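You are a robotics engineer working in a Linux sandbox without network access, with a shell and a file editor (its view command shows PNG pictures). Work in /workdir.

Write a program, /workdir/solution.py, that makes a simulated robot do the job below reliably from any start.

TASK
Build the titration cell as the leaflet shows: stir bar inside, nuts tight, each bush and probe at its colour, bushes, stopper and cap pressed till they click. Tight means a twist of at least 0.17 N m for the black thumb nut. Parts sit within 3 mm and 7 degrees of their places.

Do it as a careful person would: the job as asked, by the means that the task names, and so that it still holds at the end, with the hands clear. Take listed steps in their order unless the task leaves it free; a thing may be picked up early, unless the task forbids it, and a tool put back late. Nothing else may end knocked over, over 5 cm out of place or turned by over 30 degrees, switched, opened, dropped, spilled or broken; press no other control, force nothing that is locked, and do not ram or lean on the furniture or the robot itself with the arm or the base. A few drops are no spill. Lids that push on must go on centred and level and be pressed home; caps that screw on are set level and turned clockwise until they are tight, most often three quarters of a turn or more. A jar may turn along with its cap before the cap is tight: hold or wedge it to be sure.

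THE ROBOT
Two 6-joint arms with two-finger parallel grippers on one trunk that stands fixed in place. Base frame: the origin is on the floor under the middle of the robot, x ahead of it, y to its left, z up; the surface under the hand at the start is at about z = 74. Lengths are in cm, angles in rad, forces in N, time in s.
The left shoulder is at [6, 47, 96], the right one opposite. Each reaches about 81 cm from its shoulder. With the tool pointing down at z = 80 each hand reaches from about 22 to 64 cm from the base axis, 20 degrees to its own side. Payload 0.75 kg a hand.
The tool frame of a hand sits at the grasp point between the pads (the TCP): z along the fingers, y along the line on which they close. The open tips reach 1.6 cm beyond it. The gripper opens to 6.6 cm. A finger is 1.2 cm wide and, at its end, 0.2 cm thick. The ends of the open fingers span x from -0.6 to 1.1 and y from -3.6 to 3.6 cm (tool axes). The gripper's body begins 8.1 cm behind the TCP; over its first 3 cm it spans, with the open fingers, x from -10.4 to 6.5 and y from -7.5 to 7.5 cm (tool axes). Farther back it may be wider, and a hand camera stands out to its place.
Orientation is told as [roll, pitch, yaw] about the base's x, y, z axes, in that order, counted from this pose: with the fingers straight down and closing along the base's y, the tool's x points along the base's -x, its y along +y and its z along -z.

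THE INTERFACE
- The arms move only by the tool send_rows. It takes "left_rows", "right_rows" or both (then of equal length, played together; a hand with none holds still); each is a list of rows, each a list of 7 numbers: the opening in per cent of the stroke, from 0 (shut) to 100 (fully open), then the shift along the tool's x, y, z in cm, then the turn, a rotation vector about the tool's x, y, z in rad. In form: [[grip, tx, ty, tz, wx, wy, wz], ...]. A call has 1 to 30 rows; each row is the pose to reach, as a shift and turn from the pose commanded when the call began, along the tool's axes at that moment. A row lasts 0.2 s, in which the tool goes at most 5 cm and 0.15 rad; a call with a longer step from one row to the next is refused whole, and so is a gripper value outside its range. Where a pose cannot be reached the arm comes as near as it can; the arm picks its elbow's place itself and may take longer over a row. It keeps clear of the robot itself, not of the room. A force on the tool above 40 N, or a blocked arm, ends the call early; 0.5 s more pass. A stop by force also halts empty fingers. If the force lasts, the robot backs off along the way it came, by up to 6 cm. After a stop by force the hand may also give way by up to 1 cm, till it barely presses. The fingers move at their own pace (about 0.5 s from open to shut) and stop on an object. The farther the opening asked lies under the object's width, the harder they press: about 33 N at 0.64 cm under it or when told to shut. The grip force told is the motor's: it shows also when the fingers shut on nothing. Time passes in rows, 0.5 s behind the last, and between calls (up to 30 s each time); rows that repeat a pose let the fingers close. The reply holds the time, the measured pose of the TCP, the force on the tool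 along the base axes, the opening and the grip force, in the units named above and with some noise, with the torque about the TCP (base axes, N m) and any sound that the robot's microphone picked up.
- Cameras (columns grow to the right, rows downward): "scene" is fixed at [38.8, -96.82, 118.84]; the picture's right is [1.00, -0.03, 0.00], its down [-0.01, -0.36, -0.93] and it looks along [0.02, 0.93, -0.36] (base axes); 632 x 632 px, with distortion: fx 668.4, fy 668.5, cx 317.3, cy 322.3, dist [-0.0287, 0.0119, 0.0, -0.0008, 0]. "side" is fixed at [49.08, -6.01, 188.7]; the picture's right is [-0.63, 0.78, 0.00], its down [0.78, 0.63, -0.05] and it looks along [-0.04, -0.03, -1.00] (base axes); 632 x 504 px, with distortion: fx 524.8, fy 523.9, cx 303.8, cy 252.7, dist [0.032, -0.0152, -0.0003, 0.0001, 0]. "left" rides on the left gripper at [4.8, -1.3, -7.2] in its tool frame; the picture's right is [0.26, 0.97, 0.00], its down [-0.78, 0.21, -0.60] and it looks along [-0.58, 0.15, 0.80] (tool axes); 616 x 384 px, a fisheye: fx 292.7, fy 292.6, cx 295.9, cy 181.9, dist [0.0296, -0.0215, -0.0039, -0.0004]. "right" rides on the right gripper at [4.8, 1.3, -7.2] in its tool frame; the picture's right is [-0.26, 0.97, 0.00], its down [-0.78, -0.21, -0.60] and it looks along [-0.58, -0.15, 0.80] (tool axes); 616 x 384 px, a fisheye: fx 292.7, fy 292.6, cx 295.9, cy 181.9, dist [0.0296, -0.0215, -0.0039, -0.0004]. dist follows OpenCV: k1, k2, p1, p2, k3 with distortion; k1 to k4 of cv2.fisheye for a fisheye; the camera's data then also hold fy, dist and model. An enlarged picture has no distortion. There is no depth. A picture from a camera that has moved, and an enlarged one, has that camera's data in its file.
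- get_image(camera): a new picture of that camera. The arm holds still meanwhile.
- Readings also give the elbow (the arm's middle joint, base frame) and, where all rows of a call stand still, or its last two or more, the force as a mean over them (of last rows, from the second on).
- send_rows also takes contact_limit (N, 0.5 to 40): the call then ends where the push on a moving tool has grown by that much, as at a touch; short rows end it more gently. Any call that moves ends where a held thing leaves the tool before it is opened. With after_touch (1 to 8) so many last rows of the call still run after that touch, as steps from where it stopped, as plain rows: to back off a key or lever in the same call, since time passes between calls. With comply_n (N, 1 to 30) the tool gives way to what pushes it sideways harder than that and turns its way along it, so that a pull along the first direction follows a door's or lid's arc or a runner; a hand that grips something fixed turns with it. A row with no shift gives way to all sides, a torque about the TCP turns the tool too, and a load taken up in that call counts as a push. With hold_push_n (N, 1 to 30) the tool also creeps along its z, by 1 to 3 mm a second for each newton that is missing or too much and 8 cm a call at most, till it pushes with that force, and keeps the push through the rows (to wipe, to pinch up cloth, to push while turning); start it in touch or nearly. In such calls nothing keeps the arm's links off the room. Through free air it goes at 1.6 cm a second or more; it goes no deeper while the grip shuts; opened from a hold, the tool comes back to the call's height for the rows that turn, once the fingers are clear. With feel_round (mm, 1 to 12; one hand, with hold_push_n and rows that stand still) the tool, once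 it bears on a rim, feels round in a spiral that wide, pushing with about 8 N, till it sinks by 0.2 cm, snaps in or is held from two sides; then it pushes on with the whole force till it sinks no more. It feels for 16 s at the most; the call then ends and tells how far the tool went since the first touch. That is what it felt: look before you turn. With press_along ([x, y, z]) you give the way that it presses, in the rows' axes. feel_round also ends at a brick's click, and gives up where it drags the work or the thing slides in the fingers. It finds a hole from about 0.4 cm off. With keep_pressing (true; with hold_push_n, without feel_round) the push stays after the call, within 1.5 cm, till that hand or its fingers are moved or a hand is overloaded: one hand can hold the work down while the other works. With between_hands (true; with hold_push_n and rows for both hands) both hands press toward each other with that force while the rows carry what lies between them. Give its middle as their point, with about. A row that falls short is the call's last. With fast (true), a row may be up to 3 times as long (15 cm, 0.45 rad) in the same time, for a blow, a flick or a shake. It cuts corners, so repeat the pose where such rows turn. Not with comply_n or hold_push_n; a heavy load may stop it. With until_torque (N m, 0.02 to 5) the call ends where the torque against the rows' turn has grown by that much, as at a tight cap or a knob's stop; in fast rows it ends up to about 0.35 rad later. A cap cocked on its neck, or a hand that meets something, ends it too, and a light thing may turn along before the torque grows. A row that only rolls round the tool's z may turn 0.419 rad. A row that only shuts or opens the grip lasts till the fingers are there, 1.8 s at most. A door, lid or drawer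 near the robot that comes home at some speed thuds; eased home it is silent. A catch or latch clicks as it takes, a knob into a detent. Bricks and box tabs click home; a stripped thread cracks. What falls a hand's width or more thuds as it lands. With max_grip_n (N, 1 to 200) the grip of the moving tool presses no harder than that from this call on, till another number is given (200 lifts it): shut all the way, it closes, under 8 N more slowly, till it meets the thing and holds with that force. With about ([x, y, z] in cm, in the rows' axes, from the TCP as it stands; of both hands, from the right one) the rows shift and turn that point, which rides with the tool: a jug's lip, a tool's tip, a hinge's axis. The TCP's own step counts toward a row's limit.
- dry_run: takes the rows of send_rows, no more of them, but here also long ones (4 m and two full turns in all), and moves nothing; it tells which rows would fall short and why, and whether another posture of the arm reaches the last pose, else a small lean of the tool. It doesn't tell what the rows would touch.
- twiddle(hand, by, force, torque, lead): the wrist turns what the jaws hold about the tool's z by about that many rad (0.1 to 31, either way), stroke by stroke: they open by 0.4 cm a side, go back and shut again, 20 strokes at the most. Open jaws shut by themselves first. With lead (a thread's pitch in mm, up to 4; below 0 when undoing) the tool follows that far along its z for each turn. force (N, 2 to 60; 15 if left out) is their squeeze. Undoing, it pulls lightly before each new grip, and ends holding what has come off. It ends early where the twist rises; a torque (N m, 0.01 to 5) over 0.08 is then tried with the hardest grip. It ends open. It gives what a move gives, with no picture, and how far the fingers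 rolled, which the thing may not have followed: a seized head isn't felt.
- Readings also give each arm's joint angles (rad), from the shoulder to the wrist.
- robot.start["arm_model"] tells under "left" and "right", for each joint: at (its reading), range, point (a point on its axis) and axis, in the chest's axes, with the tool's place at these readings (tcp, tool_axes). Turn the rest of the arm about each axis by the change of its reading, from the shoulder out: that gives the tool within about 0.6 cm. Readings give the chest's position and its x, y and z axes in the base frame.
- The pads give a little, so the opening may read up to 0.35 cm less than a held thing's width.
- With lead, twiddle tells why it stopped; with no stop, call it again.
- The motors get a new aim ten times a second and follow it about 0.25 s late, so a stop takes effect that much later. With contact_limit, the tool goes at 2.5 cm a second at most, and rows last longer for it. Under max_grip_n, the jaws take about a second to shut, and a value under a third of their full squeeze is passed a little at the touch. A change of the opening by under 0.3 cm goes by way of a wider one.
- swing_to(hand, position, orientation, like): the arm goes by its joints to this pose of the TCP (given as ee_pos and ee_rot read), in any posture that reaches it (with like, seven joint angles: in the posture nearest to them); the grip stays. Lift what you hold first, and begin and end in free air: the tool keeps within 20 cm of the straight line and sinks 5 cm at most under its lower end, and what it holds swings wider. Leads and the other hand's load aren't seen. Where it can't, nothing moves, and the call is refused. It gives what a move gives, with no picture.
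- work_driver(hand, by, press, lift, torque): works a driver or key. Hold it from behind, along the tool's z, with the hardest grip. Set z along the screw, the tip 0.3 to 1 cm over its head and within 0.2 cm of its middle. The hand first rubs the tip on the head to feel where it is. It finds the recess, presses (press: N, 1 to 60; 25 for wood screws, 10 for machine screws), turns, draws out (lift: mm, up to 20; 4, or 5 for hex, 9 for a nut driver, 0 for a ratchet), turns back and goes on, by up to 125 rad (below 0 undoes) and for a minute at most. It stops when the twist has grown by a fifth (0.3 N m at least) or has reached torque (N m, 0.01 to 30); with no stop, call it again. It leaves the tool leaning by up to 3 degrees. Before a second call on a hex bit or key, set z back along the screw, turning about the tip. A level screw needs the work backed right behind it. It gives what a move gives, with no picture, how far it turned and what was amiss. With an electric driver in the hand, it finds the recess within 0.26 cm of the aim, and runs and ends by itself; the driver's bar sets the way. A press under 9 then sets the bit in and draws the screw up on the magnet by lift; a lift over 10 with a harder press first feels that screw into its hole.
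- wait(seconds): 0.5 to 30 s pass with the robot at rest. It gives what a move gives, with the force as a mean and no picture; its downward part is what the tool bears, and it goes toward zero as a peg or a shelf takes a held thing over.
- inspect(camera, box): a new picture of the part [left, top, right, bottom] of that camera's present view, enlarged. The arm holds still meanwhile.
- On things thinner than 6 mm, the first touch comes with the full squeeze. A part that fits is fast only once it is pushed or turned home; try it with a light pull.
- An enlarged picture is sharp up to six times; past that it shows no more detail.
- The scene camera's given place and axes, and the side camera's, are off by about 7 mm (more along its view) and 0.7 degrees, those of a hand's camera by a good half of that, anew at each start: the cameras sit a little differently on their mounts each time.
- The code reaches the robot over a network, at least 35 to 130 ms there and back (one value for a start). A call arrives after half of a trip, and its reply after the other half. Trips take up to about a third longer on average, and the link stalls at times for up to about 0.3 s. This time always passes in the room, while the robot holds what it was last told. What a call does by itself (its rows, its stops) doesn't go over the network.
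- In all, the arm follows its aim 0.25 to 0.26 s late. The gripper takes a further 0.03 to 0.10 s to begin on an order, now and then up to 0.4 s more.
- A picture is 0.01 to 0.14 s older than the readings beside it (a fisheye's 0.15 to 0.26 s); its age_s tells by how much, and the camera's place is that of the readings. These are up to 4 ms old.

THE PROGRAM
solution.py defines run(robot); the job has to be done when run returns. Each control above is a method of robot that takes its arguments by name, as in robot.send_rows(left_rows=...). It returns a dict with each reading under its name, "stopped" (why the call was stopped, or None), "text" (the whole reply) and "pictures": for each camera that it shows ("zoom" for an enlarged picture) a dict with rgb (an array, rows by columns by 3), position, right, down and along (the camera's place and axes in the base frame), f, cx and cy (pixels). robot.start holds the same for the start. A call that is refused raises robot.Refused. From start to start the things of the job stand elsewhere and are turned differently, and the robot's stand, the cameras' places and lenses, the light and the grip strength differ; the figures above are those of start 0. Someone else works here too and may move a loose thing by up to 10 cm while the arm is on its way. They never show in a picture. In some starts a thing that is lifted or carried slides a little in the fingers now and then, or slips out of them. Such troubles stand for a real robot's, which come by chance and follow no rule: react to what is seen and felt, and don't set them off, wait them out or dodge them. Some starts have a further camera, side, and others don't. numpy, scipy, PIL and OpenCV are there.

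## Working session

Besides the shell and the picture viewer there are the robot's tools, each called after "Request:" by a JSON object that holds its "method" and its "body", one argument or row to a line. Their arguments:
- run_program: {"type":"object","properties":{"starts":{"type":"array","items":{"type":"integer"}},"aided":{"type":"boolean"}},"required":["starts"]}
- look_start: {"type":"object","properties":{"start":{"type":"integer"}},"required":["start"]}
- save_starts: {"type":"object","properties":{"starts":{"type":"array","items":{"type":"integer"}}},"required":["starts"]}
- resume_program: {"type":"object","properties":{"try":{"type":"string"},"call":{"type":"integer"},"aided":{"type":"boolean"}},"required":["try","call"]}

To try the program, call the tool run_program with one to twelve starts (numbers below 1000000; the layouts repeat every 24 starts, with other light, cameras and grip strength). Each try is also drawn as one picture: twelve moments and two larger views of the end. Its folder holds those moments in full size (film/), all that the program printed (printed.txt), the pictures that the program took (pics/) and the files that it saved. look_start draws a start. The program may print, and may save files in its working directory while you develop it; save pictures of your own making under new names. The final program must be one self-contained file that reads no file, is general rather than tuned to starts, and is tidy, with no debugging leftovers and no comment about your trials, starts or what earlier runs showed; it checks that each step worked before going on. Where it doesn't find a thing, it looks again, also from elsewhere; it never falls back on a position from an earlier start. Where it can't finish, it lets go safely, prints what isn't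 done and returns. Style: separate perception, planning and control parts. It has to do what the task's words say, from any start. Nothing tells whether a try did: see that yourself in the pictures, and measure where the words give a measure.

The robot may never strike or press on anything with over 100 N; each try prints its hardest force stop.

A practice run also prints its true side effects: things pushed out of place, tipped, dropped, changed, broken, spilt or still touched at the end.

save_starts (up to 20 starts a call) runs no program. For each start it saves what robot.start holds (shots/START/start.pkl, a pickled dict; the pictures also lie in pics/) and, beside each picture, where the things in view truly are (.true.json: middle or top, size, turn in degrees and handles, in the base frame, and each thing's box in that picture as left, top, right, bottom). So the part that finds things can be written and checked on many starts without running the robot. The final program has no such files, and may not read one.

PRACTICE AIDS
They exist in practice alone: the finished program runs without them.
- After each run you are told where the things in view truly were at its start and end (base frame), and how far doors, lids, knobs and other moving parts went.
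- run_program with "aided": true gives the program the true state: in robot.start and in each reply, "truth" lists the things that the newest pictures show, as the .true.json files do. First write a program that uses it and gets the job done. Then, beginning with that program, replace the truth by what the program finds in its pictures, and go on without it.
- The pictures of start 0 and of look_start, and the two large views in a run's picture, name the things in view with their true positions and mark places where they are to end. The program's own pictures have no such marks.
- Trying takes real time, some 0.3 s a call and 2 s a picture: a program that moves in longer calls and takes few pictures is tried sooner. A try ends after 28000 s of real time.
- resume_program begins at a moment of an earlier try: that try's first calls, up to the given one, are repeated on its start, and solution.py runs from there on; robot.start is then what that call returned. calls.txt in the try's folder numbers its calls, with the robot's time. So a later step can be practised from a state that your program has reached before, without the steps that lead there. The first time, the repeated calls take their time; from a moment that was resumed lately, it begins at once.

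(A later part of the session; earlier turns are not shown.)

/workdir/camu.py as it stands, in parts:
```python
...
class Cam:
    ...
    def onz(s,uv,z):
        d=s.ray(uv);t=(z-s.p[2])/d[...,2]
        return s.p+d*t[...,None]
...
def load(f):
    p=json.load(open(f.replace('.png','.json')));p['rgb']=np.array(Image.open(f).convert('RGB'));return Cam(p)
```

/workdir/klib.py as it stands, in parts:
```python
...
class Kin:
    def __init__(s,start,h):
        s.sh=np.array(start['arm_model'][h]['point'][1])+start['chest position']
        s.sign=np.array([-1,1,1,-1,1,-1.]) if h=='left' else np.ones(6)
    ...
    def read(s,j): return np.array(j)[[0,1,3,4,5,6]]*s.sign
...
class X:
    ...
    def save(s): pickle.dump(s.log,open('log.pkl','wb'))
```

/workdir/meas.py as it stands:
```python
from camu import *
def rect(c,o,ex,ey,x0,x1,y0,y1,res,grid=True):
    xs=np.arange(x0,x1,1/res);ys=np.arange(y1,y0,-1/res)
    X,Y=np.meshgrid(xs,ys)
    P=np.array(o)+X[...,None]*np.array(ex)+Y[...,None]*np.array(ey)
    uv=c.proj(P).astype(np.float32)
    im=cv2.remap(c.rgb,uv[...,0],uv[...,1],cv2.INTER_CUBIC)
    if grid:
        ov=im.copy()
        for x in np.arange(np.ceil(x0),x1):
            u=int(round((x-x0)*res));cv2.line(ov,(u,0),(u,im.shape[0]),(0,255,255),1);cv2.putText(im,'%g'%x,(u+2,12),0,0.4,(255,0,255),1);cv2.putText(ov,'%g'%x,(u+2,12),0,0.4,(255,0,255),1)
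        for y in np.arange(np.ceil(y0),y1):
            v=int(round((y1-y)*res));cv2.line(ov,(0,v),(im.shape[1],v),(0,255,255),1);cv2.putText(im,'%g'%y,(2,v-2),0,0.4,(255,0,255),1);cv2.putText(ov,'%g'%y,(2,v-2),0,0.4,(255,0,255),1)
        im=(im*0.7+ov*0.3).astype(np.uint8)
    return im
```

View /workdir/v/a.png

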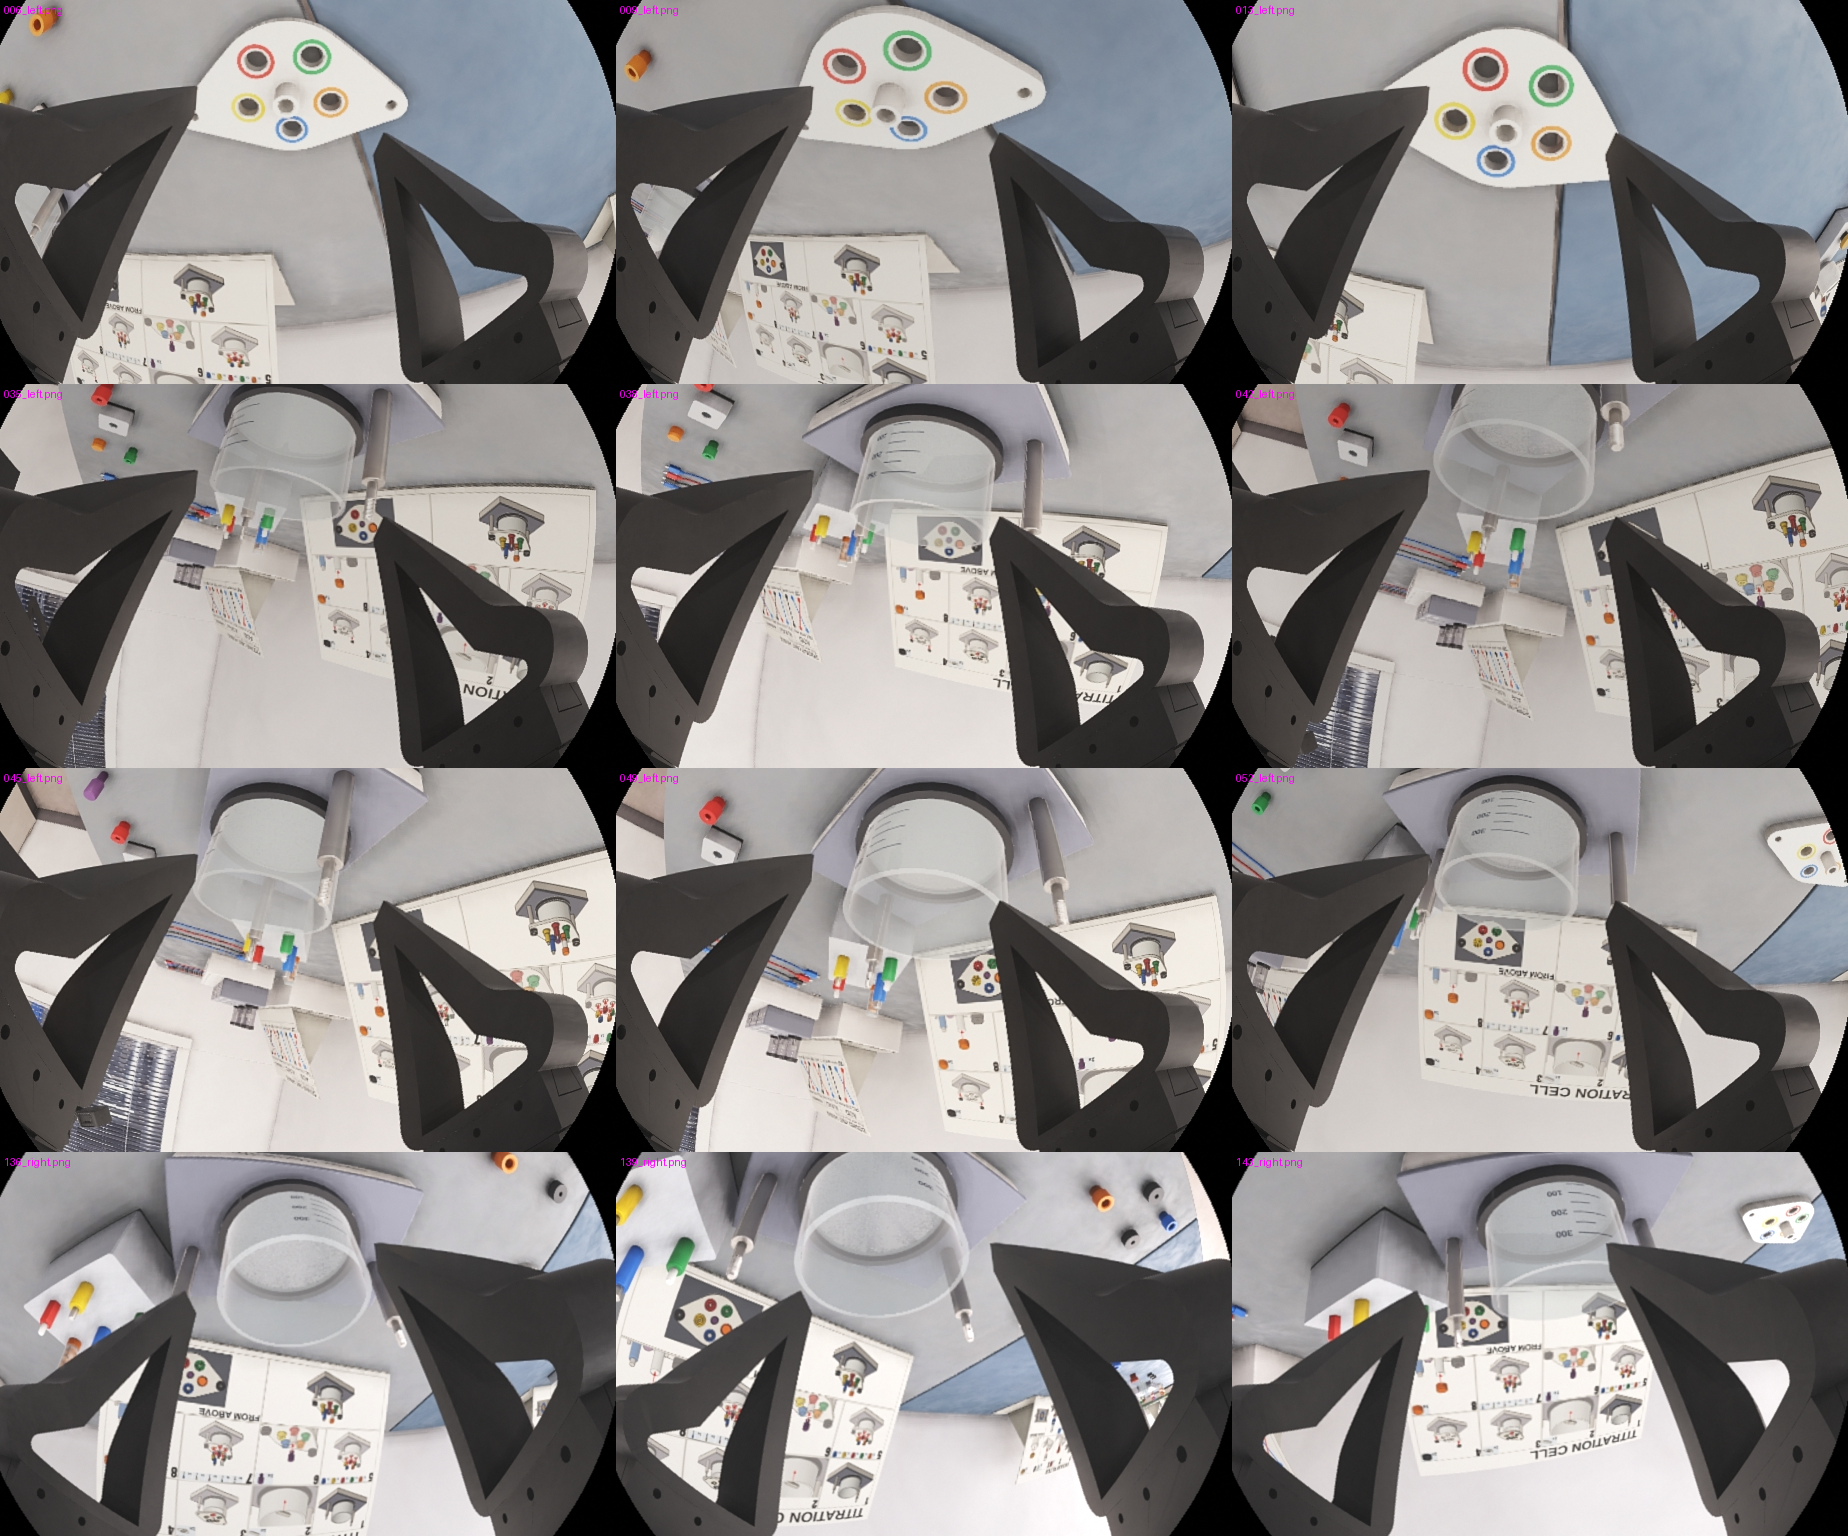

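```bash
cd /workdir; python3 - <<'E'
from meas import *
def vert(f,uv,ztrue,x0,x1,y0,y1,res):
    c=load(f);o=c.onz(np.array(uv,float),ztrue);d=o-c.p;d[2]=0;d/=np.linalg.norm(d)
    print(o, np.degrees(np.arctan2(c.p[2]-o[2],np.hypot(*(c.p-o)[:2]))))
    return rect(c,o,[d[1],-d[0],0],[0,0,1],x0,x1,y0,y1,res)
P='runs/004_start0/pics/'
A=vert(P+'006_zoom.png',(430,398),77,-2,2,-1,11,70)
B=vert(P+'015_zoom.png',(355,466),74,-1.5,1.5,-1,3,70)
C=vert(P+'015_zoom.png',(333,323),74,-1.5,1.5,-1,3,70)
D=vert(P+'006_zoom.png',(90,503),74,-1.5,1.5,-0.5,3.5,70)
Q='runs/003_start4/pics/'
E=[vert(Q+'007_zoom.png',uv,80.2,-1.5,1.5,-1,5,70) for uv in ((186,138),(236,229),(346,165),(406,258),(508,193))]
F=[vert(Q+'007_zoom.png',(77,591),74,-1.5,1.5,-1,5,70),vert(Q+'009_zoom.png',(303,163),74,-1.5,1.5,-1,5,70),vert(Q+'009_zoom.png',(394,345),74,-1.5,1.5,-1,5,70),vert(Q+'008_zoom.png',(294,245),75,-1.5,1.5,-1,5,70),vert('runs/004_start0/pics/015_zoom.png',(437,347),74,-1.5,1.5,-1,5,70)]
Image.fromarray(np.hstack([A,np.vstack([B,C,D]),np.vstack([np.hstack(E),np.hstack(F)])])).save('v/a.png')
E
```

```text
[50.77377759 -5.4302508  77.        ] 24.4151900567669
[34.29224125  6.53523724 74.        ] 23.433427001360474
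[32.74504455 22.88052414 74.        ] 20.511988887275578
[38.37746529 -7.61237013 74.        ] 26.686021220964825
[ 61.03157691 -25.59132208  80.2       ] 29.17993766917295
[ 57.91262565 -30.33938303  80.2       ] 30.93996348065918
[ 63.65856986 -30.02765052  80.2       ] 29.352036688322233
[ 60.5847396  -34.70958329  80.2       ] 31.058271521258533
[ 66.19097877 -34.38647745  80.2       ] 29.43203220170749
[ 47.37456039 -34.09703086  74.        ] 38.639725964494794
[ 44.46225218 -20.35695574  74.        ] 35.42149873148046
[ 41.03320341 -28.36441479  74.        ] 38.880480931027996
[61.42800315 24.80890315 75.        ] 22.745123614374943
[37.49008329 19.72110402 74.        ] 21.04336378866448
```

View /workdir/v/a.png

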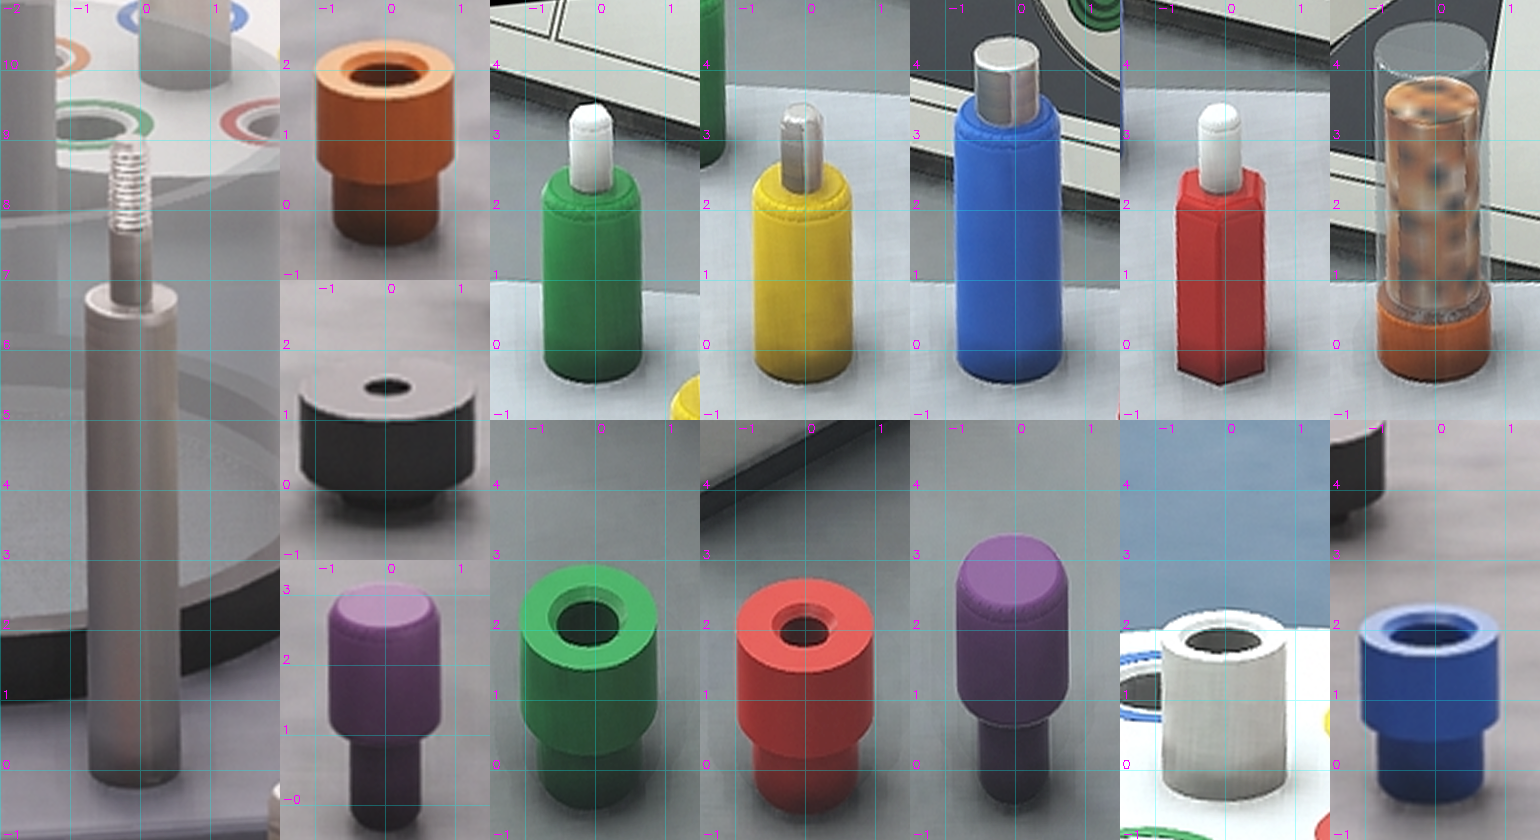

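```bash
mkdir -p /workdir/src; cd /workdir; cat > src/a_geometry.py <<'E'
import itertools

import cv2
import numpy as np
from scipy.spatial import ConvexHull
from scipy.spatial.transform import Rotation

# ======================================================================================
# Geometry (cm, rad)
# ======================================================================================

UP = np.array([0.0, 0.0, 1.0])
ORIGIN = np.zeros(3)


def unit(v):
    v = np.asarray(v, float)
    return v / (np.linalg.norm(v, axis=-1, keepdims=True) + 1e-12)


def wrap(angle):
    return (angle + np.pi) % (2 * np.pi) - np.pi


def rot_z(a):
    return np.array([[np.cos(a), -np.sin(a), 0], [np.sin(a), np.cos(a), 0], [0, 0, 1.0]])


def rot_y(a):
    return np.array([[np.cos(a), 0, np.sin(a)], [0, 1.0, 0], [-np.sin(a), 0, np.cos(a)]])


def rot_exp(w):
    return Rotation.from_rotvec(np.array(w, float)).as_matrix()


def rot_log(R):
    return Rotation.from_matrix(R).as_rotvec()


def rot_between(a, b):
    """The least rotation that takes direction a to direction b."""
    axis = np.cross(a, b)
    return rot_exp(unit(axis) * np.arctan2(np.linalg.norm(axis), np.dot(a, b)))


def bearing(v):
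    return np.arctan2(v[1], v[0])


def flat_distance(a, b):
    return float(np.hypot(a[0] - b[0], a[1] - b[1]))


class Pose:
    """A rigid transform: rotation R, then shift p."""

    def __init__(self, p=ORIGIN, R=np.eye(3)):
        self.p, self.R = np.array(p, float), np.array(R, float)

    def __matmul__(self, other):
        return Pose(self.R @ other.p + self.p, self.R @ other.R)

    def __call__(self, points):
        return np.asarray(points, float) @ self.R.T + self.p

    def inverse(self):
        return Pose(-self.R.T @ self.p, self.R.T)

    def shifted(self, shift):
        return Pose(self.p + shift, self.R)

    def raised(self, height):
        return self.shifted(UP * height)

    def turned(self, R, about):
        return Pose(about + R @ (self.p - about), R @ self.R)

    def nudged(self, twist):
        """Shifted and turned about its own origin, both along the outer axes."""
        return Pose(self.p + twist[:3], rot_exp(twist[3:]) @ self.R)

    def twist_to(self, other):
        return np.r_[other.p - self.p, rot_log(other.R @ self.R.T)]

    @property
    def axis(self):
        return self.R[:, 2]

    @property
    def tilt(self):
        return float(np.arccos(np.clip(self.R[2, 2], -1, 1)))

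    @property
    def yaw(self):
        return bearing(self.R[:, 0])


class Solid:
    """A convex body, kept as its corners and its bounding planes."""

    def __init__(self, corners):
        hull = ConvexHull(np.asarray(corners, float))
        self.corners = hull.points[hull.vertices]
        self.planes = np.unique(hull.equations.round(6), axis=0)
        self.middle = (self.corners.min(0) + self.corners.max(0)) / 2
        self.radius = np.linalg.norm(self.corners - self.middle, axis=1).max()

    def distance(self, points):
        """Signed distance; it errs on the short side near corners."""
        return (points @ self.planes[:, :3].T + self.planes[:, 3]).max(-1)

    def hides(self, eye, points, grow):
        """Which of the points lie behind the solid, grown by a margin, as seen from eye."""
        rays = points - eye
        slope = rays @ self.planes[:, :3].T
        slope[np.abs(slope) < 1e-9] = 1e-9
        t = -(self.planes[:, :3] @ eye + self.planes[:, 3] - grow) / slope
        enter = np.where(slope < 0, t, 0.0).max(1)
        leave = np.where(slope > 0, t, 1.0).min(1)
        return enter < np.minimum(leave, 1 - 0.03 / np.linalg.norm(rays, axis=1))


def circle(radius, count, at=(0.0, 0.0), phase=0.0):
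    a = phase + np.arange(count) * 2 * np.pi / count
    return np.c_[np.cos(a), np.sin(a)] * radius + at


def rectangle(half_x, half_y, at=(0.0, 0.0), rounding=0.0):
    signs = np.array([[1, 1], [-1, 1], [-1, -1], [1, -1]])
    centres = signs * [half_x - rounding, half_y - rounding] + at
    if not rounding:
        return centres
    return outline(np.vstack([circle(rounding, 12, c) for c in centres]))


def outline(points):
    return points[ConvexHull(points).vertices]


def at_height(points, z):
    return np.c_[points, np.full(len(points), z)]


def block(polygon, z0, z1):
    return Solid(np.vstack([at_height(polygon, z0), at_height(polygon, z1)]))


class Shape:
    """What a thing looks like (edge samples) and the room it takes (convex solids).

    An edge sample holds its point, its tangent, the normals of the two faces that meet in
    it, and two contrasts as RGB weights: the thing against its background, for when the
    edge is an outline, and the first face against the second, for when both are seen.
    """

    def __init__(self, spacing):
        self.spacing = spacing
        self.edges = np.zeros((0, 6, 3))
        self.solids = []

    def add_edges(self, points, tangent, first, second, look, crease=ORIGIN):
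        columns = np.broadcast_arrays(points, tangent, unit(first), unit(second), look, crease)
        self.edges = np.concatenate([self.edges, np.stack(columns, 1)])
        return self

    def line(self, a, b, first, second, look, crease=ORIGIN):
        a, b = np.array(a, float), np.array(b, float)
        count = max(1, round(np.linalg.norm(b - a) / self.spacing))
        points = a + (b - a) * ((np.arange(count) + 0.5) / count)[:, None]
        return self.add_edges(points, unit(b - a), first, second, look, crease)

    def rim(self, radius, z, first, second, look, crease=ORIGIN, at=(0.0, 0.0)):
        """A level circle between two faces whose normals are given as (radial, upward)."""
        count = int(np.clip(2 * np.pi * radius / self.spacing, 20, 120))
        radial = at_height(circle(1.0, count), 0.0)
        return self.add_edges(radial * radius + [*at, z], np.cross(UP, radial),
                              radial * first[0] + UP * first[1],
                              radial * second[0] + UP * second[1], look, crease)

    def paint(self, radius, z, contrast, at=(0.0, 0.0)):
        """A circle on a level face, with the contrast of its inside against its outside."""
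        return self.rim(radius, z, (-0.01, 1), (0.01, 1), ORIGIN, contrast, at)

    def lathe(self, profile, look, at=(0.0, 0.0), top=ORIGIN, ends=(True, True), solid=True):
        """A convex body of revolution; profile lists (radius, z) from the bottom up."""
        profile = np.array(profile, float)
        steps = np.diff(profile, axis=0)
        normals = [(0, -1), *unit(steps[:, ::-1] * [1, -1]), (0, 1)]
        last = len(profile) - 1
        for k, (radius, z) in enumerate(profile):
            if (k > 0 or ends[0]) and (k < last or ends[1]):
                self.rim(radius, z, normals[k + 1], normals[k], look,
                         top if k == last else ORIGIN, at)
        sides = 40
        spokes = at_height(circle(1.0, sides), 0.0)
        before, after = (at_height(circle(1.0, sides, phase=s * np.pi / sides), 0.0)
                         for s in (-1, 1))
        for (r0, z0), (r1, z1), (out, up) in zip(profile, profile[1:], normals[1:]):
            if z1 - z0 > 0.25:
                for spoke, a, b in zip(spokes, before, after):
                    self.line(spoke * r0 + [*at, z0], spoke * r1 + [*at, z1],
                              a * out + UP * up, b * out + UP * up, look)
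        if solid:
            self.solids.append(Solid(np.vstack([at_height(circle(r, 16, at), z)
                                                for r, z in profile])))
        return self

    def prism(self, polygon, z0, z1, look, top=ORIGIN, bottom=None):
        """An upright convex prism over a polygon that runs anticlockwise."""
        corners = at_height(polygon, 0.0)
        following = np.roll(corners, -1, 0)
        normals = unit(np.cross(following - corners, UP))
        for a, b, normal, before in zip(corners, following, normals, np.roll(normals, 1, 0)):
            self.line(a + UP * z1, b + UP * z1, UP, normal, look, top)
            self.line(a + UP * z0, b + UP * z0, normal, -UP, look if bottom is None else bottom)
            self.line(a + UP * z0, a + UP * z1, before, normal, look)
        self.solids.append(block(polygon, z0, z1))
        return self

    def finished(self):
        """Drops the samples that have no contrast to look for."""
        self.edges = self.edges[np.abs(self.edges[:, 4:]).sum((1, 2)) > 0]
        return self


class Body:
    """A shape at a place."""

    def __init__(self, name, shape, pose):
        self.name, self.shape, self.pose = name, shape, pose

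    def at(self, pose):
        return Body(self.name, self.shape, pose)

    def distance(self, points):
        local = self.pose.inverse()(points)
        return np.min([solid.distance(local) for solid in self.shape.solids], axis=0)

    def hides(self, eye, points, grow):
        to_local = self.pose.inverse()
        eye, points = to_local(eye), to_local(points)
        rays = unit(points - eye)
        hidden = np.zeros(len(points), bool)
        for solid in self.shape.solids:
            miss = np.linalg.norm(np.cross(rays, solid.middle - eye), axis=1)
            near = (miss < solid.radius + 2 * abs(grow)) & ~hidden
            if near.any():
                hidden[near] = solid.hides(eye, points[near], grow)
        return hidden
E
cat > src/c_vision.py <<'E'
# ======================================================================================
# Perception: pictures, and fitting shapes to their edges
# ======================================================================================

def lens_forward(model, dist, rays):
    """Rays in a camera's axes to distorted coordinates at unit focal length."""
    if model == "fisheye":
        across = np.hypot(rays[..., 0], rays[..., 1]) + 1e-12
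        angle = np.minimum(np.arctan2(across, rays[..., 2]), 1.35)
        bent = angle * np.polyval([*dist[::-1], 1.0], angle ** 2)
        return rays[..., :2] * (bent / across)[..., None]
    xy = rays[..., :2] / np.maximum(rays[..., 2:], 1e-3)
    if dist is None:
        return xy
    k1, k2, p1, p2, k3 = dist
    x, y = xy[..., 0], xy[..., 1]
    r2 = np.minimum(x * x + y * y, 2.0)
    gain = 1 + r2 * (k1 + r2 * (k2 + r2 * k3))
    return np.stack([x * gain + 2 * p1 * x * y + p2 * (r2 + 2 * x * x),
                     y * gain + p1 * (r2 + 2 * y * y) + 2 * p2 * x * y], -1)


class View:
    """A picture with its lens. told is the camera's pose by the robot, pose the best known."""

    def __init__(self, picture):
        axes = np.array([picture[k] for k in ("right", "down", "along")], float).T
        self.told = Pose(picture["position"], Rotation.from_matrix(axes).as_matrix())
        self.pose = self.told
        self.focal = np.array([picture["f"], picture.get("fy", picture["f"])], float)
        self.centre = np.array([picture["cx"], picture["cy"]], float) + PIXEL_ORIGIN
        self.model = picture.get("model")
        self.dist = None if picture.get("dist") is None else np.array(picture["dist"], float)
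        self.rgb = np.asarray(picture["rgb"], np.float32)
        self.size = np.array(self.rgb.shape[1::-1])
        self.blurs = {}

    def blurred(self, sigma):
        if sigma not in self.blurs:
            self.blurs[sigma] = cv2.GaussianBlur(self.rgb, (0, 0), sigma)
        return self.blurs[sigma]

    def project(self, points):
        rays = (np.asarray(points) - self.pose.p) @ self.pose.R
        return lens_forward(self.model, self.dist, rays) * self.focal + self.centre

    def rays(self, pixels):
        """Directions, in base axes, along which these pixels look."""
        bent = (np.asarray(pixels, float) - self.centre) / self.focal
        ideal = bent.copy()
        for _ in range(12):
            if self.model == "fisheye":
                angle = np.linalg.norm(ideal, axis=-1, keepdims=True) + 1e-12
                rays = np.concatenate([ideal * np.sin(angle) / angle, np.cos(angle)], -1)
            else:
                rays = np.concatenate([ideal, np.ones_like(ideal[..., :1])], -1)
            ideal = ideal + bent - lens_forward(self.model, self.dist, rays)
        return unit(rays) @ self.pose.R.T

    def on_level(self, pixels, z):
        rays = self.rays(pixels)
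        return self.pose.p + rays * (z - self.pose.p[2]) / np.minimum(rays[..., 2:], -1e-3)

    def contains(self, pixels, margin=3.0):
        inside = ((pixels > margin) & (pixels < self.size - 1 - margin)).all(-1)
        if self.model == "fisheye":
            inside &= np.linalg.norm((pixels - self.centre) / self.focal, axis=-1) < FISHEYE_RIM
        return inside

    def scale(self, points):
        """Pixels per cm at these points."""
        return self.focal[0] / np.linalg.norm(np.asarray(points) - self.pose.p, axis=-1)

    def slopes(self, points):
        """Pixels, and how they change as the points move: n x 2 and n x 2 x 3."""
        pixels = self.project(points)
        moved = self.project(points[:, None] + 1e-4 * np.eye(3))
        return pixels, (moved - pixels[:, None]).transpose(0, 2, 1) / 1e-4

    def sample(self, pixels, sigma=0.6):
        flat = np.asarray(pixels, np.float32).reshape(-1, pixels.shape[-2], 2)
        colours = cv2.remap(self.blurred(sigma), flat, None, cv2.INTER_LINEAR,
                            borderMode=cv2.BORDER_REPLICATE)
        return colours.reshape(*pixels.shape[:-1], 3)


class Edges:
    """The edges that a body should show in a view, and where the picture has them."""

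    MOST = 500

    def __init__(self, view, body, covers):
        self.view, self.body = view, body
        point, tangent, first, second, look, crease = body.shape.edges.transpose(1, 0, 2)
        toward = unit(body.pose.inverse()(view.pose.p) - point)
        facing = (first * toward).sum(1), (second * toward).sum(1)
        is_outline = (facing[0] > 0) != (facing[1] > 0)
        is_crease = (facing[0] > 0.08) & (facing[1] > 0.08)
        contrast = np.where(is_outline[:, None], look, crease * is_crease[:, None])
        outward = np.where(is_outline[:, None], first + second, second - first)
        keep = np.flatnonzero(np.abs(contrast).sum(1) > 0)
        keep = keep[view.contains(view.project(body.pose(point[keep])))]
        seen = body.pose(point[keep])
        hidden = body.hides(view.pose.p, seen, -0.03)
        for cover, margin in covers:
            if cover is not body and len(keep):
                hidden |= cover.hides(view.pose.p, seen, margin)
        keep = keep[~hidden]
        keep = keep[::len(keep) // self.MOST + 1]
        self.local, self.contrast = point[keep], contrast[keep]
        self.pixels, slopes = view.slopes(body.pose(self.local))
        along = unit(np.einsum("nij,nj->ni", slopes, tangent[keep] @ body.pose.R.T))
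        across = along[:, ::-1] * [1, -1]
        side = np.einsum("ni,nij,nj->n", across, slopes, outward[keep] @ body.pose.R.T)
        self.along, self.across = along, across * np.sign(side)[:, None]
        self.found = self.pixels.copy()
        self.weight = np.zeros(len(keep))

    def __len__(self):
        return len(self.local)

    def steps(self, colour_steps):
        """How strongly colour steps (outside to inside) agree with the expected contrast."""
        contrast = self.contrast.reshape(len(self), *[1] * (colour_steps.ndim - 2), 3)
        either = np.linalg.norm(colour_steps, axis=-1) * 0.5
        return np.where(contrast[..., 0] == EITHER[0], either, (colour_steps * contrast).sum(-1))

    def search(self, reach):
        """Looks for each edge up to reach pixels to either side of where it should be."""
        if not len(self):
            return self
        pitch = 0.5 if reach < 6 else 1.0
        half = int(reach / pitch) + 3
        offsets = np.arange(-half, half + 1) * pitch
        line = self.pixels[:, None] + self.across[:, None] * offsets[:, None]
        sigma = 0.6 if reach < 6 else 1.0
        colours = sum(self.view.sample(line + s * self.along[:, None], sigma)
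                      for s in (-1.2, 0.0, 1.2)) / 3
        span = round(1 / pitch)
        strength = self.steps(colours[:, :-2 * span] - colours[:, 2 * span:])
        offsets = offsets[span:-span]
        inner = strength[:, 1:-1]
        peak = (inner >= strength[:, :-2]) & (inner > strength[:, 2:]) & (inner > FAINTEST_STEP)
        merit = peak * np.sqrt(np.clip(inner, 0, 90)) * np.exp(-(offsets[1:-1] / reach) ** 2)
        rows, best = np.arange(len(self)), merit.argmax(1)
        a, b, c = (strength[rows, best + k] for k in range(3))
        fraction = np.clip(0.5 * (a - c) / np.minimum(a - 2 * b + c, -1e-6), -0.5, 0.5)
        self.offset = offsets[best + 1] + fraction * pitch
        self.found = self.pixels + self.across * self.offset[:, None]
        self.weight = (merit[rows, best] > 0) * np.clip(b / CLEAR_STEP, 0.0, 1.0)
        return self

    def support(self, tolerance):
        """The share of the edges that the picture shows within tolerance pixels."""
        if len(self) < 8:
            return 0.0
        self.search(tolerance + 1.0)
        return float(np.mean((self.weight > 0) & (np.abs(self.offset) < tolerance)))

    def score(self, pixels, sigma):
        """How well the edges match at other pixels (n x trials x 2): 0 to 1 for each trial."""
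        reach = self.across[:, None] * 1.3 * sigma
        step = self.view.sample(pixels - reach, sigma) - self.view.sample(pixels + reach, sigma)
        match = np.clip(self.steps(step) / CLEAR_STEP, -0.5, 1.0)
        return (match * self.view.contains(pixels)).mean(0)


class Unknown:
    """A pose to be estimated, shared by some views or bodies, with a Gaussian prior.

    spread gives the prior's deviations for shift and turn along axes (base axes by default).
    """

    def __init__(self, holders, spread, axes=np.eye(3), prior=None):
        self.holders = holders if isinstance(holders, list) else [holders]
        self.prior = self.pose if prior is None else prior
        self.root = np.kron(np.eye(2), axes.T) / np.array(spread, float)[:, None]
        self.covariance = np.linalg.inv(self.root.T @ self.root)

    @property
    def pose(self):
        return self.holders[0].pose

    def nudge(self, twist):
        motion = self.pose.nudged(twist) @ self.pose.inverse()
        for holder in self.holders:
            holder.pose = motion @ holder.pose

    def carries(self, holder):
        return any(holder is h for h in self.holders)


def spread(shift, turn):
    return [*np.broadcast_to(shift, 3), *np.broadcast_to(turn, 3)]


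def fit(sightings, unknowns, reach, ties=()):
    """Moves the unknowns till the bodies' edges lie on those in the pictures.

    sightings lists (view, body, covers); reach is the first search range in cm at the body.
    A tie (a, b, expected, spread) holds unknown b near a pose expected in the frame of a.
    """
    count = 6 * len(unknowns)
    for stage in (1.0, 0.6, 0.3, 0.1, 0.0, 0.0):
        found = []
        for view, body, covers in sightings:
            edges = Edges(view, body, covers)
            if len(edges):
                scale = np.median(view.scale(body.pose(edges.local)))
                pixels = float(np.clip(stage * reach * scale, 2.0 + 0.02 * scale, 40.0))
                found.append((edges.search(pixels), pixels, 0.7 + 0.008 * scale))
        for _ in range(4):
            normal, pull = np.zeros((count, count)), np.zeros(count)

            def add(rows, misses):
                normal[:] += rows.T @ rows
                pull[:] += rows.T @ misses

            for k, unknown in enumerate(unknowns):
                rows = np.zeros((6, count))
                rows[:, 6 * k:6 * k + 6] = unknown.root
                add(rows, unknown.root @ unknown.pose.twist_to(unknown.prior))
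            for tie in ties:
                add(*tie_rows(tie, unknowns))
            for edges, pixels, noise in found:
                add(*edge_rows(edges, unknowns, max(0.5 * noise, 0.2 * pixels), noise))
            step = np.linalg.solve(normal, pull)
            for k, unknown in enumerate(unknowns):
                unknown.nudge(step[6 * k:6 * k + 6])
    covariance = np.linalg.inv(normal)
    for k, unknown in enumerate(unknowns):
        unknown.covariance = covariance[6 * k:6 * k + 6, 6 * k:6 * k + 6]
    return covariance


def edge_rows(edges, unknowns, softness, noise):
    points = edges.body.pose(edges.local)
    pixels, slopes = edges.view.slopes(points)
    miss = ((edges.found - pixels) * edges.across).sum(1)
    gradient = np.einsum("ni,nij->nj", edges.across, slopes)
    rows = np.zeros((len(edges), 6 * len(unknowns)))
    for k, unknown in enumerate(unknowns):
        sign = unknown.carries(edges.body) - unknown.carries(edges.view)
        if sign:
            rows[:, 6 * k:6 * k + 6] = sign * np.c_[gradient,
                                                    np.cross(points - unknown.pose.p, gradient)]
    root = np.sqrt(edges.weight / (1 + (miss / softness) ** 2)) / max(noise, 2 * softness)
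    return rows * root[:, None], miss * root


def tie_rows(tie, unknowns):
    a, b, expected, deviations, axes = tie
    root = np.kron(np.eye(2), (a.pose.R @ axes).T) / np.array(deviations, float)[:, None]
    lever = np.eye(6)
    lever[:3, 3:] = np.cross(np.eye(3), b.pose.p - a.pose.p).T
    rows = np.zeros((6, 6 * len(unknowns)))
    i, j = (6 * next(k for k, u in enumerate(unknowns) if u is x) for x in (a, b))
    rows[:, i:i + 6], rows[:, j:j + 6] = -root @ lever, root
    return rows, root @ b.pose.twist_to(a.pose @ expected)


def support(view, body, covers, slack=0.02):
    """The share of a body's expected edges that are there, and how many were expected."""
    edges = Edges(view, body, covers)
    return edges.support(0.9 + slack * view.scale(body.pose.p)), len(edges)


def aim_camera(view, bodies, covers, span):
    """Turns a view's pose, by up to span, to where the bodies' edges match best."""
    edges = [e for e in (Edges(view, body, covers) for body in bodies) if len(e)]
    if not edges:
        return
    for size in (span, span / 4):
        sigma = float(np.clip(round(size * view.focal[0] / 12), 1, 4))
        grid = np.linspace(-size, size, 17)
        turns = np.array(list(itertools.product(grid, grid, grid[2::3])))
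        turns = Rotation.from_rotvec(turns @ view.pose.R.T)
        total = 0
        for e in edges:
            rays = e.body.pose(e.local) - view.pose.p
            trials = np.einsum("tji,nj->nti", turns.as_matrix(), rays) + view.pose.p
            total = total + len(e) * e.score(view.project(trials), sigma)
        view.pose = Pose(view.pose.p, turns[int(np.argmax(total))].as_matrix() @ view.pose.R)
E
cat > src/b_things.py <<'E'
# ======================================================================================
# The things of the job, and the gripper
# ======================================================================================

PIXEL_ORIGIN = 0.0
FISHEYE_RIM = 1.05
FAINTEST_STEP, CLEAR_STEP = 3.0, 16.0

LIGHT = np.full(3, 1 / 3)
DARK = -LIGHT
EITHER = np.full(3, 9.0)
HUE = {"red": np.array([1.0, -0.5, -0.5]), "green": np.array([-0.8, 1.0, -0.2]),
       "blue": np.array([-0.8, -0.2, 1.0]), "yellow": np.array([0.5, 0.5, -1.0]),
       "orange": np.array([1.0, 0.0, -1.0]), "purple": np.array([0.5, -1.0, 0.5])}
SLATE = np.array([-0.7, -1.3, 2.0])

# The cell and its lid: x runs to the rear, y to the left; the origin lies under the middle.
STUDS = np.array([[1.4, 7.8], [1.4, -7.8]])
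PORT_ANGLES = {"blue": 0, "orange": 72, "green": 144, "red": 216, "yellow": 288}
PORTS = {colour: 3.3 * rot_z(np.radians(a))[:2, 0] for colour, a in PORT_ANGLES.items()}
LID_OUTLINE = outline(np.vstack([circle(5.4, 72), *(circle(1.3, 24, s) for s in STUDS)]))
LID_THICKNESS, BOSS_TOP, BOSS_RADIUS = 1.0, 3.0, 0.9

CELL = dict(hx=6.6, hy=9.6, plate=3.0, under=2.6, body_x=6.3, body_y=9.3, foot=0.3, ring_r=5.7, ring_z=3.8,
            post=9.7, stud=12.0, post_r=0.65, glass_r=5.0, glass_in=4.7, glass_z=9.7)


def cell_shape(d=CELL):
    shape = Shape(0.4)
    shape.prism(rectangle(d['hx'], d['hy']), d['under'], d['plate'], SLATE, bottom=ORIGIN)
    shape.prism(rectangle(d['body_x'], d['body_y']), 0.0, d['under'], ORIGIN, bottom=DARK)
    shape.lathe([(d['ring_r'], d['plate']), (d['ring_r'], d['ring_z'])], DARK, solid=False)
    shape.solids.append(block(circle(d['ring_r'], 32), d['plate'], d['ring_z']))
    shape.rim(d['glass_r'], d['glass_z'], (0, 1), (1, 0), LIGHT, LIGHT)
    shape.spacing = 0.25
    for at in STUDS:
        shape.lathe([(d['post_r'], d['plate']), (d['post_r'], d['post'])], EITHER, at, top=LIGHT)
        shape.lathe([(0.3, d['post']), (0.3, d['stud'])], EITHER, at, ends=(False, True))
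    return shape.finished()


def lid_shape():
    shape = Shape(0.3)
    shape.prism(LID_OUTLINE, 0.0, LID_THICKNESS, LIGHT, top=LIGHT, bottom=ORIGIN)
    shape.spacing = 0.2
    for colour, at in PORTS.items():
        shape.paint(1.32, LID_THICKNESS, HUE[colour], at)
        shape.paint(1.02, LID_THICKNESS, -HUE[colour], at)
    shape.lathe([(BOSS_RADIUS, LID_THICKNESS), (BOSS_RADIUS, BOSS_TOP)], EITHER, top=LIGHT,
                ends=(False, True))
    return shape.finished()
E
cat > dev.py <<'E'
import glob,json,pickle,sys,os
from PIL import Image
ns={}
_src=''.join(open(f).read()+'\n\n' for f in sorted(glob.glob('/workdir/src/*.py')))
open('/workdir/_all.py','w').write(_src)
from _all import *
import _all
np.set_printoptions(precision=2,suppress=True,linewidth=220)
def pic(f):
    p=json.load(open(f.replace('.png','.json')));p['rgb']=np.array(Image.open(f).convert('RGB'));return p
def lv(f): return View(pic(f))
def draw(view,bodies,covers=(),k=2,slack=0.02,flip=False):
    im=cv2.resize(view.rgb.astype(np.uint8),None,fx=k,fy=k,interpolation=cv2.INTER_CUBIC)
    for b in bodies:
        e=Edges(view,b,covers)
        if not len(e): continue
        tol=0.9+slack*view.scale(b.pose.p)
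        e.search(tol+1)
        for p,w,o in zip(e.pixels,e.weight,e.offset):
            c=(0,255,0) if w>0 and abs(o)<tol else (255,0,255)
            q=(p+0.5)*k-0.5
            cv2.circle(im,(int(round(q[0]*16)),int(round(q[1]*16))),14,c,-1,cv2.LINE_AA,4)
    return im[::-1,::-1].copy() if flip else im
def sheet(ims,out,cols=2,scale=1.0,labels=None):
    W=max(i.shape[1] for i in ims);H=max(i.shape[0] for i in ims);rows=(len(ims)+cols-1)//cols
    M=np.zeros((H*rows,W*cols,3),np.uint8)
    for k,im in enumerate(ims):
        M[k//cols*H:k//cols*H+im.shape[0],k%cols*W:k%cols*W+im.shape[1]]=im
        if labels: cv2.putText(M,str(labels[k]),(k%cols*W+5,k//cols*H+int(18/scale)),0,0.55/scale,(255,255,0),max(1,int(1.5/scale)))
    if scale!=1: M=cv2.resize(M,None,fx=scale,fy=scale,interpolation=cv2.INTER_AREA)
    Image.fromarray(M).save(out)
E
cat > t1.py <<'E'
from dev import *
import time
cs=cell_shape();ls=lid_shape()
ims=[]
for f,c in (('runs/003_start4/pics/006_zoom.png',(53,-5.7)),('runs/004_start0/pics/006_zoom.png',(47.4,-0.3)),('runs/004_start0/pics/003_zoom.png',(47.4,-0.3))):
    v=lv(f);b=Body('cell',cs,Pose([*c,74]))
    t=time.time();aim_camera(v,[b],[],0.025);print(time.time()-t)
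    u=Unknown(b,spread(2,0.02));fit([(v,b,[])],[u],0.6);print(time.time()-t,b.pose.p,np.degrees(rot_log(b.pose.R)),support(v,b,[]))
    ims.append(draw(v,[b],k=1.5))
v=lv('runs/003_start4/pics/008_zoom.png');b=Body('lid',ls,Pose([62.3,26.3,74],rot_z(np.radians(-16+90))))
aim_camera(v,[b],[],0.025);u=Unknown(b,spread(2,0.02));fit([(v,b,[])],[u],0.6);ims.append(draw(v,[b],k=1.5))
sheet(ims,'v/a.png',2)
E
python3 t1.py
```

```text
0.5364258289337158
0.618994951248169 [52.57 -6.34 74.29] [-0.75 -0.37 -0.23] (0.6539923954372624, 263)
0.9395313262939453
1.0434386730194092 [47.61  1.93 73.17] [-0.39  0.08  0.4 ] (0.7105263157894737, 494)
0.44899535179138184
0.5382235050201416 [47.37 -0.26 74.36] [0.02 0.15 0.63] (0.8690476190476191, 252)
```

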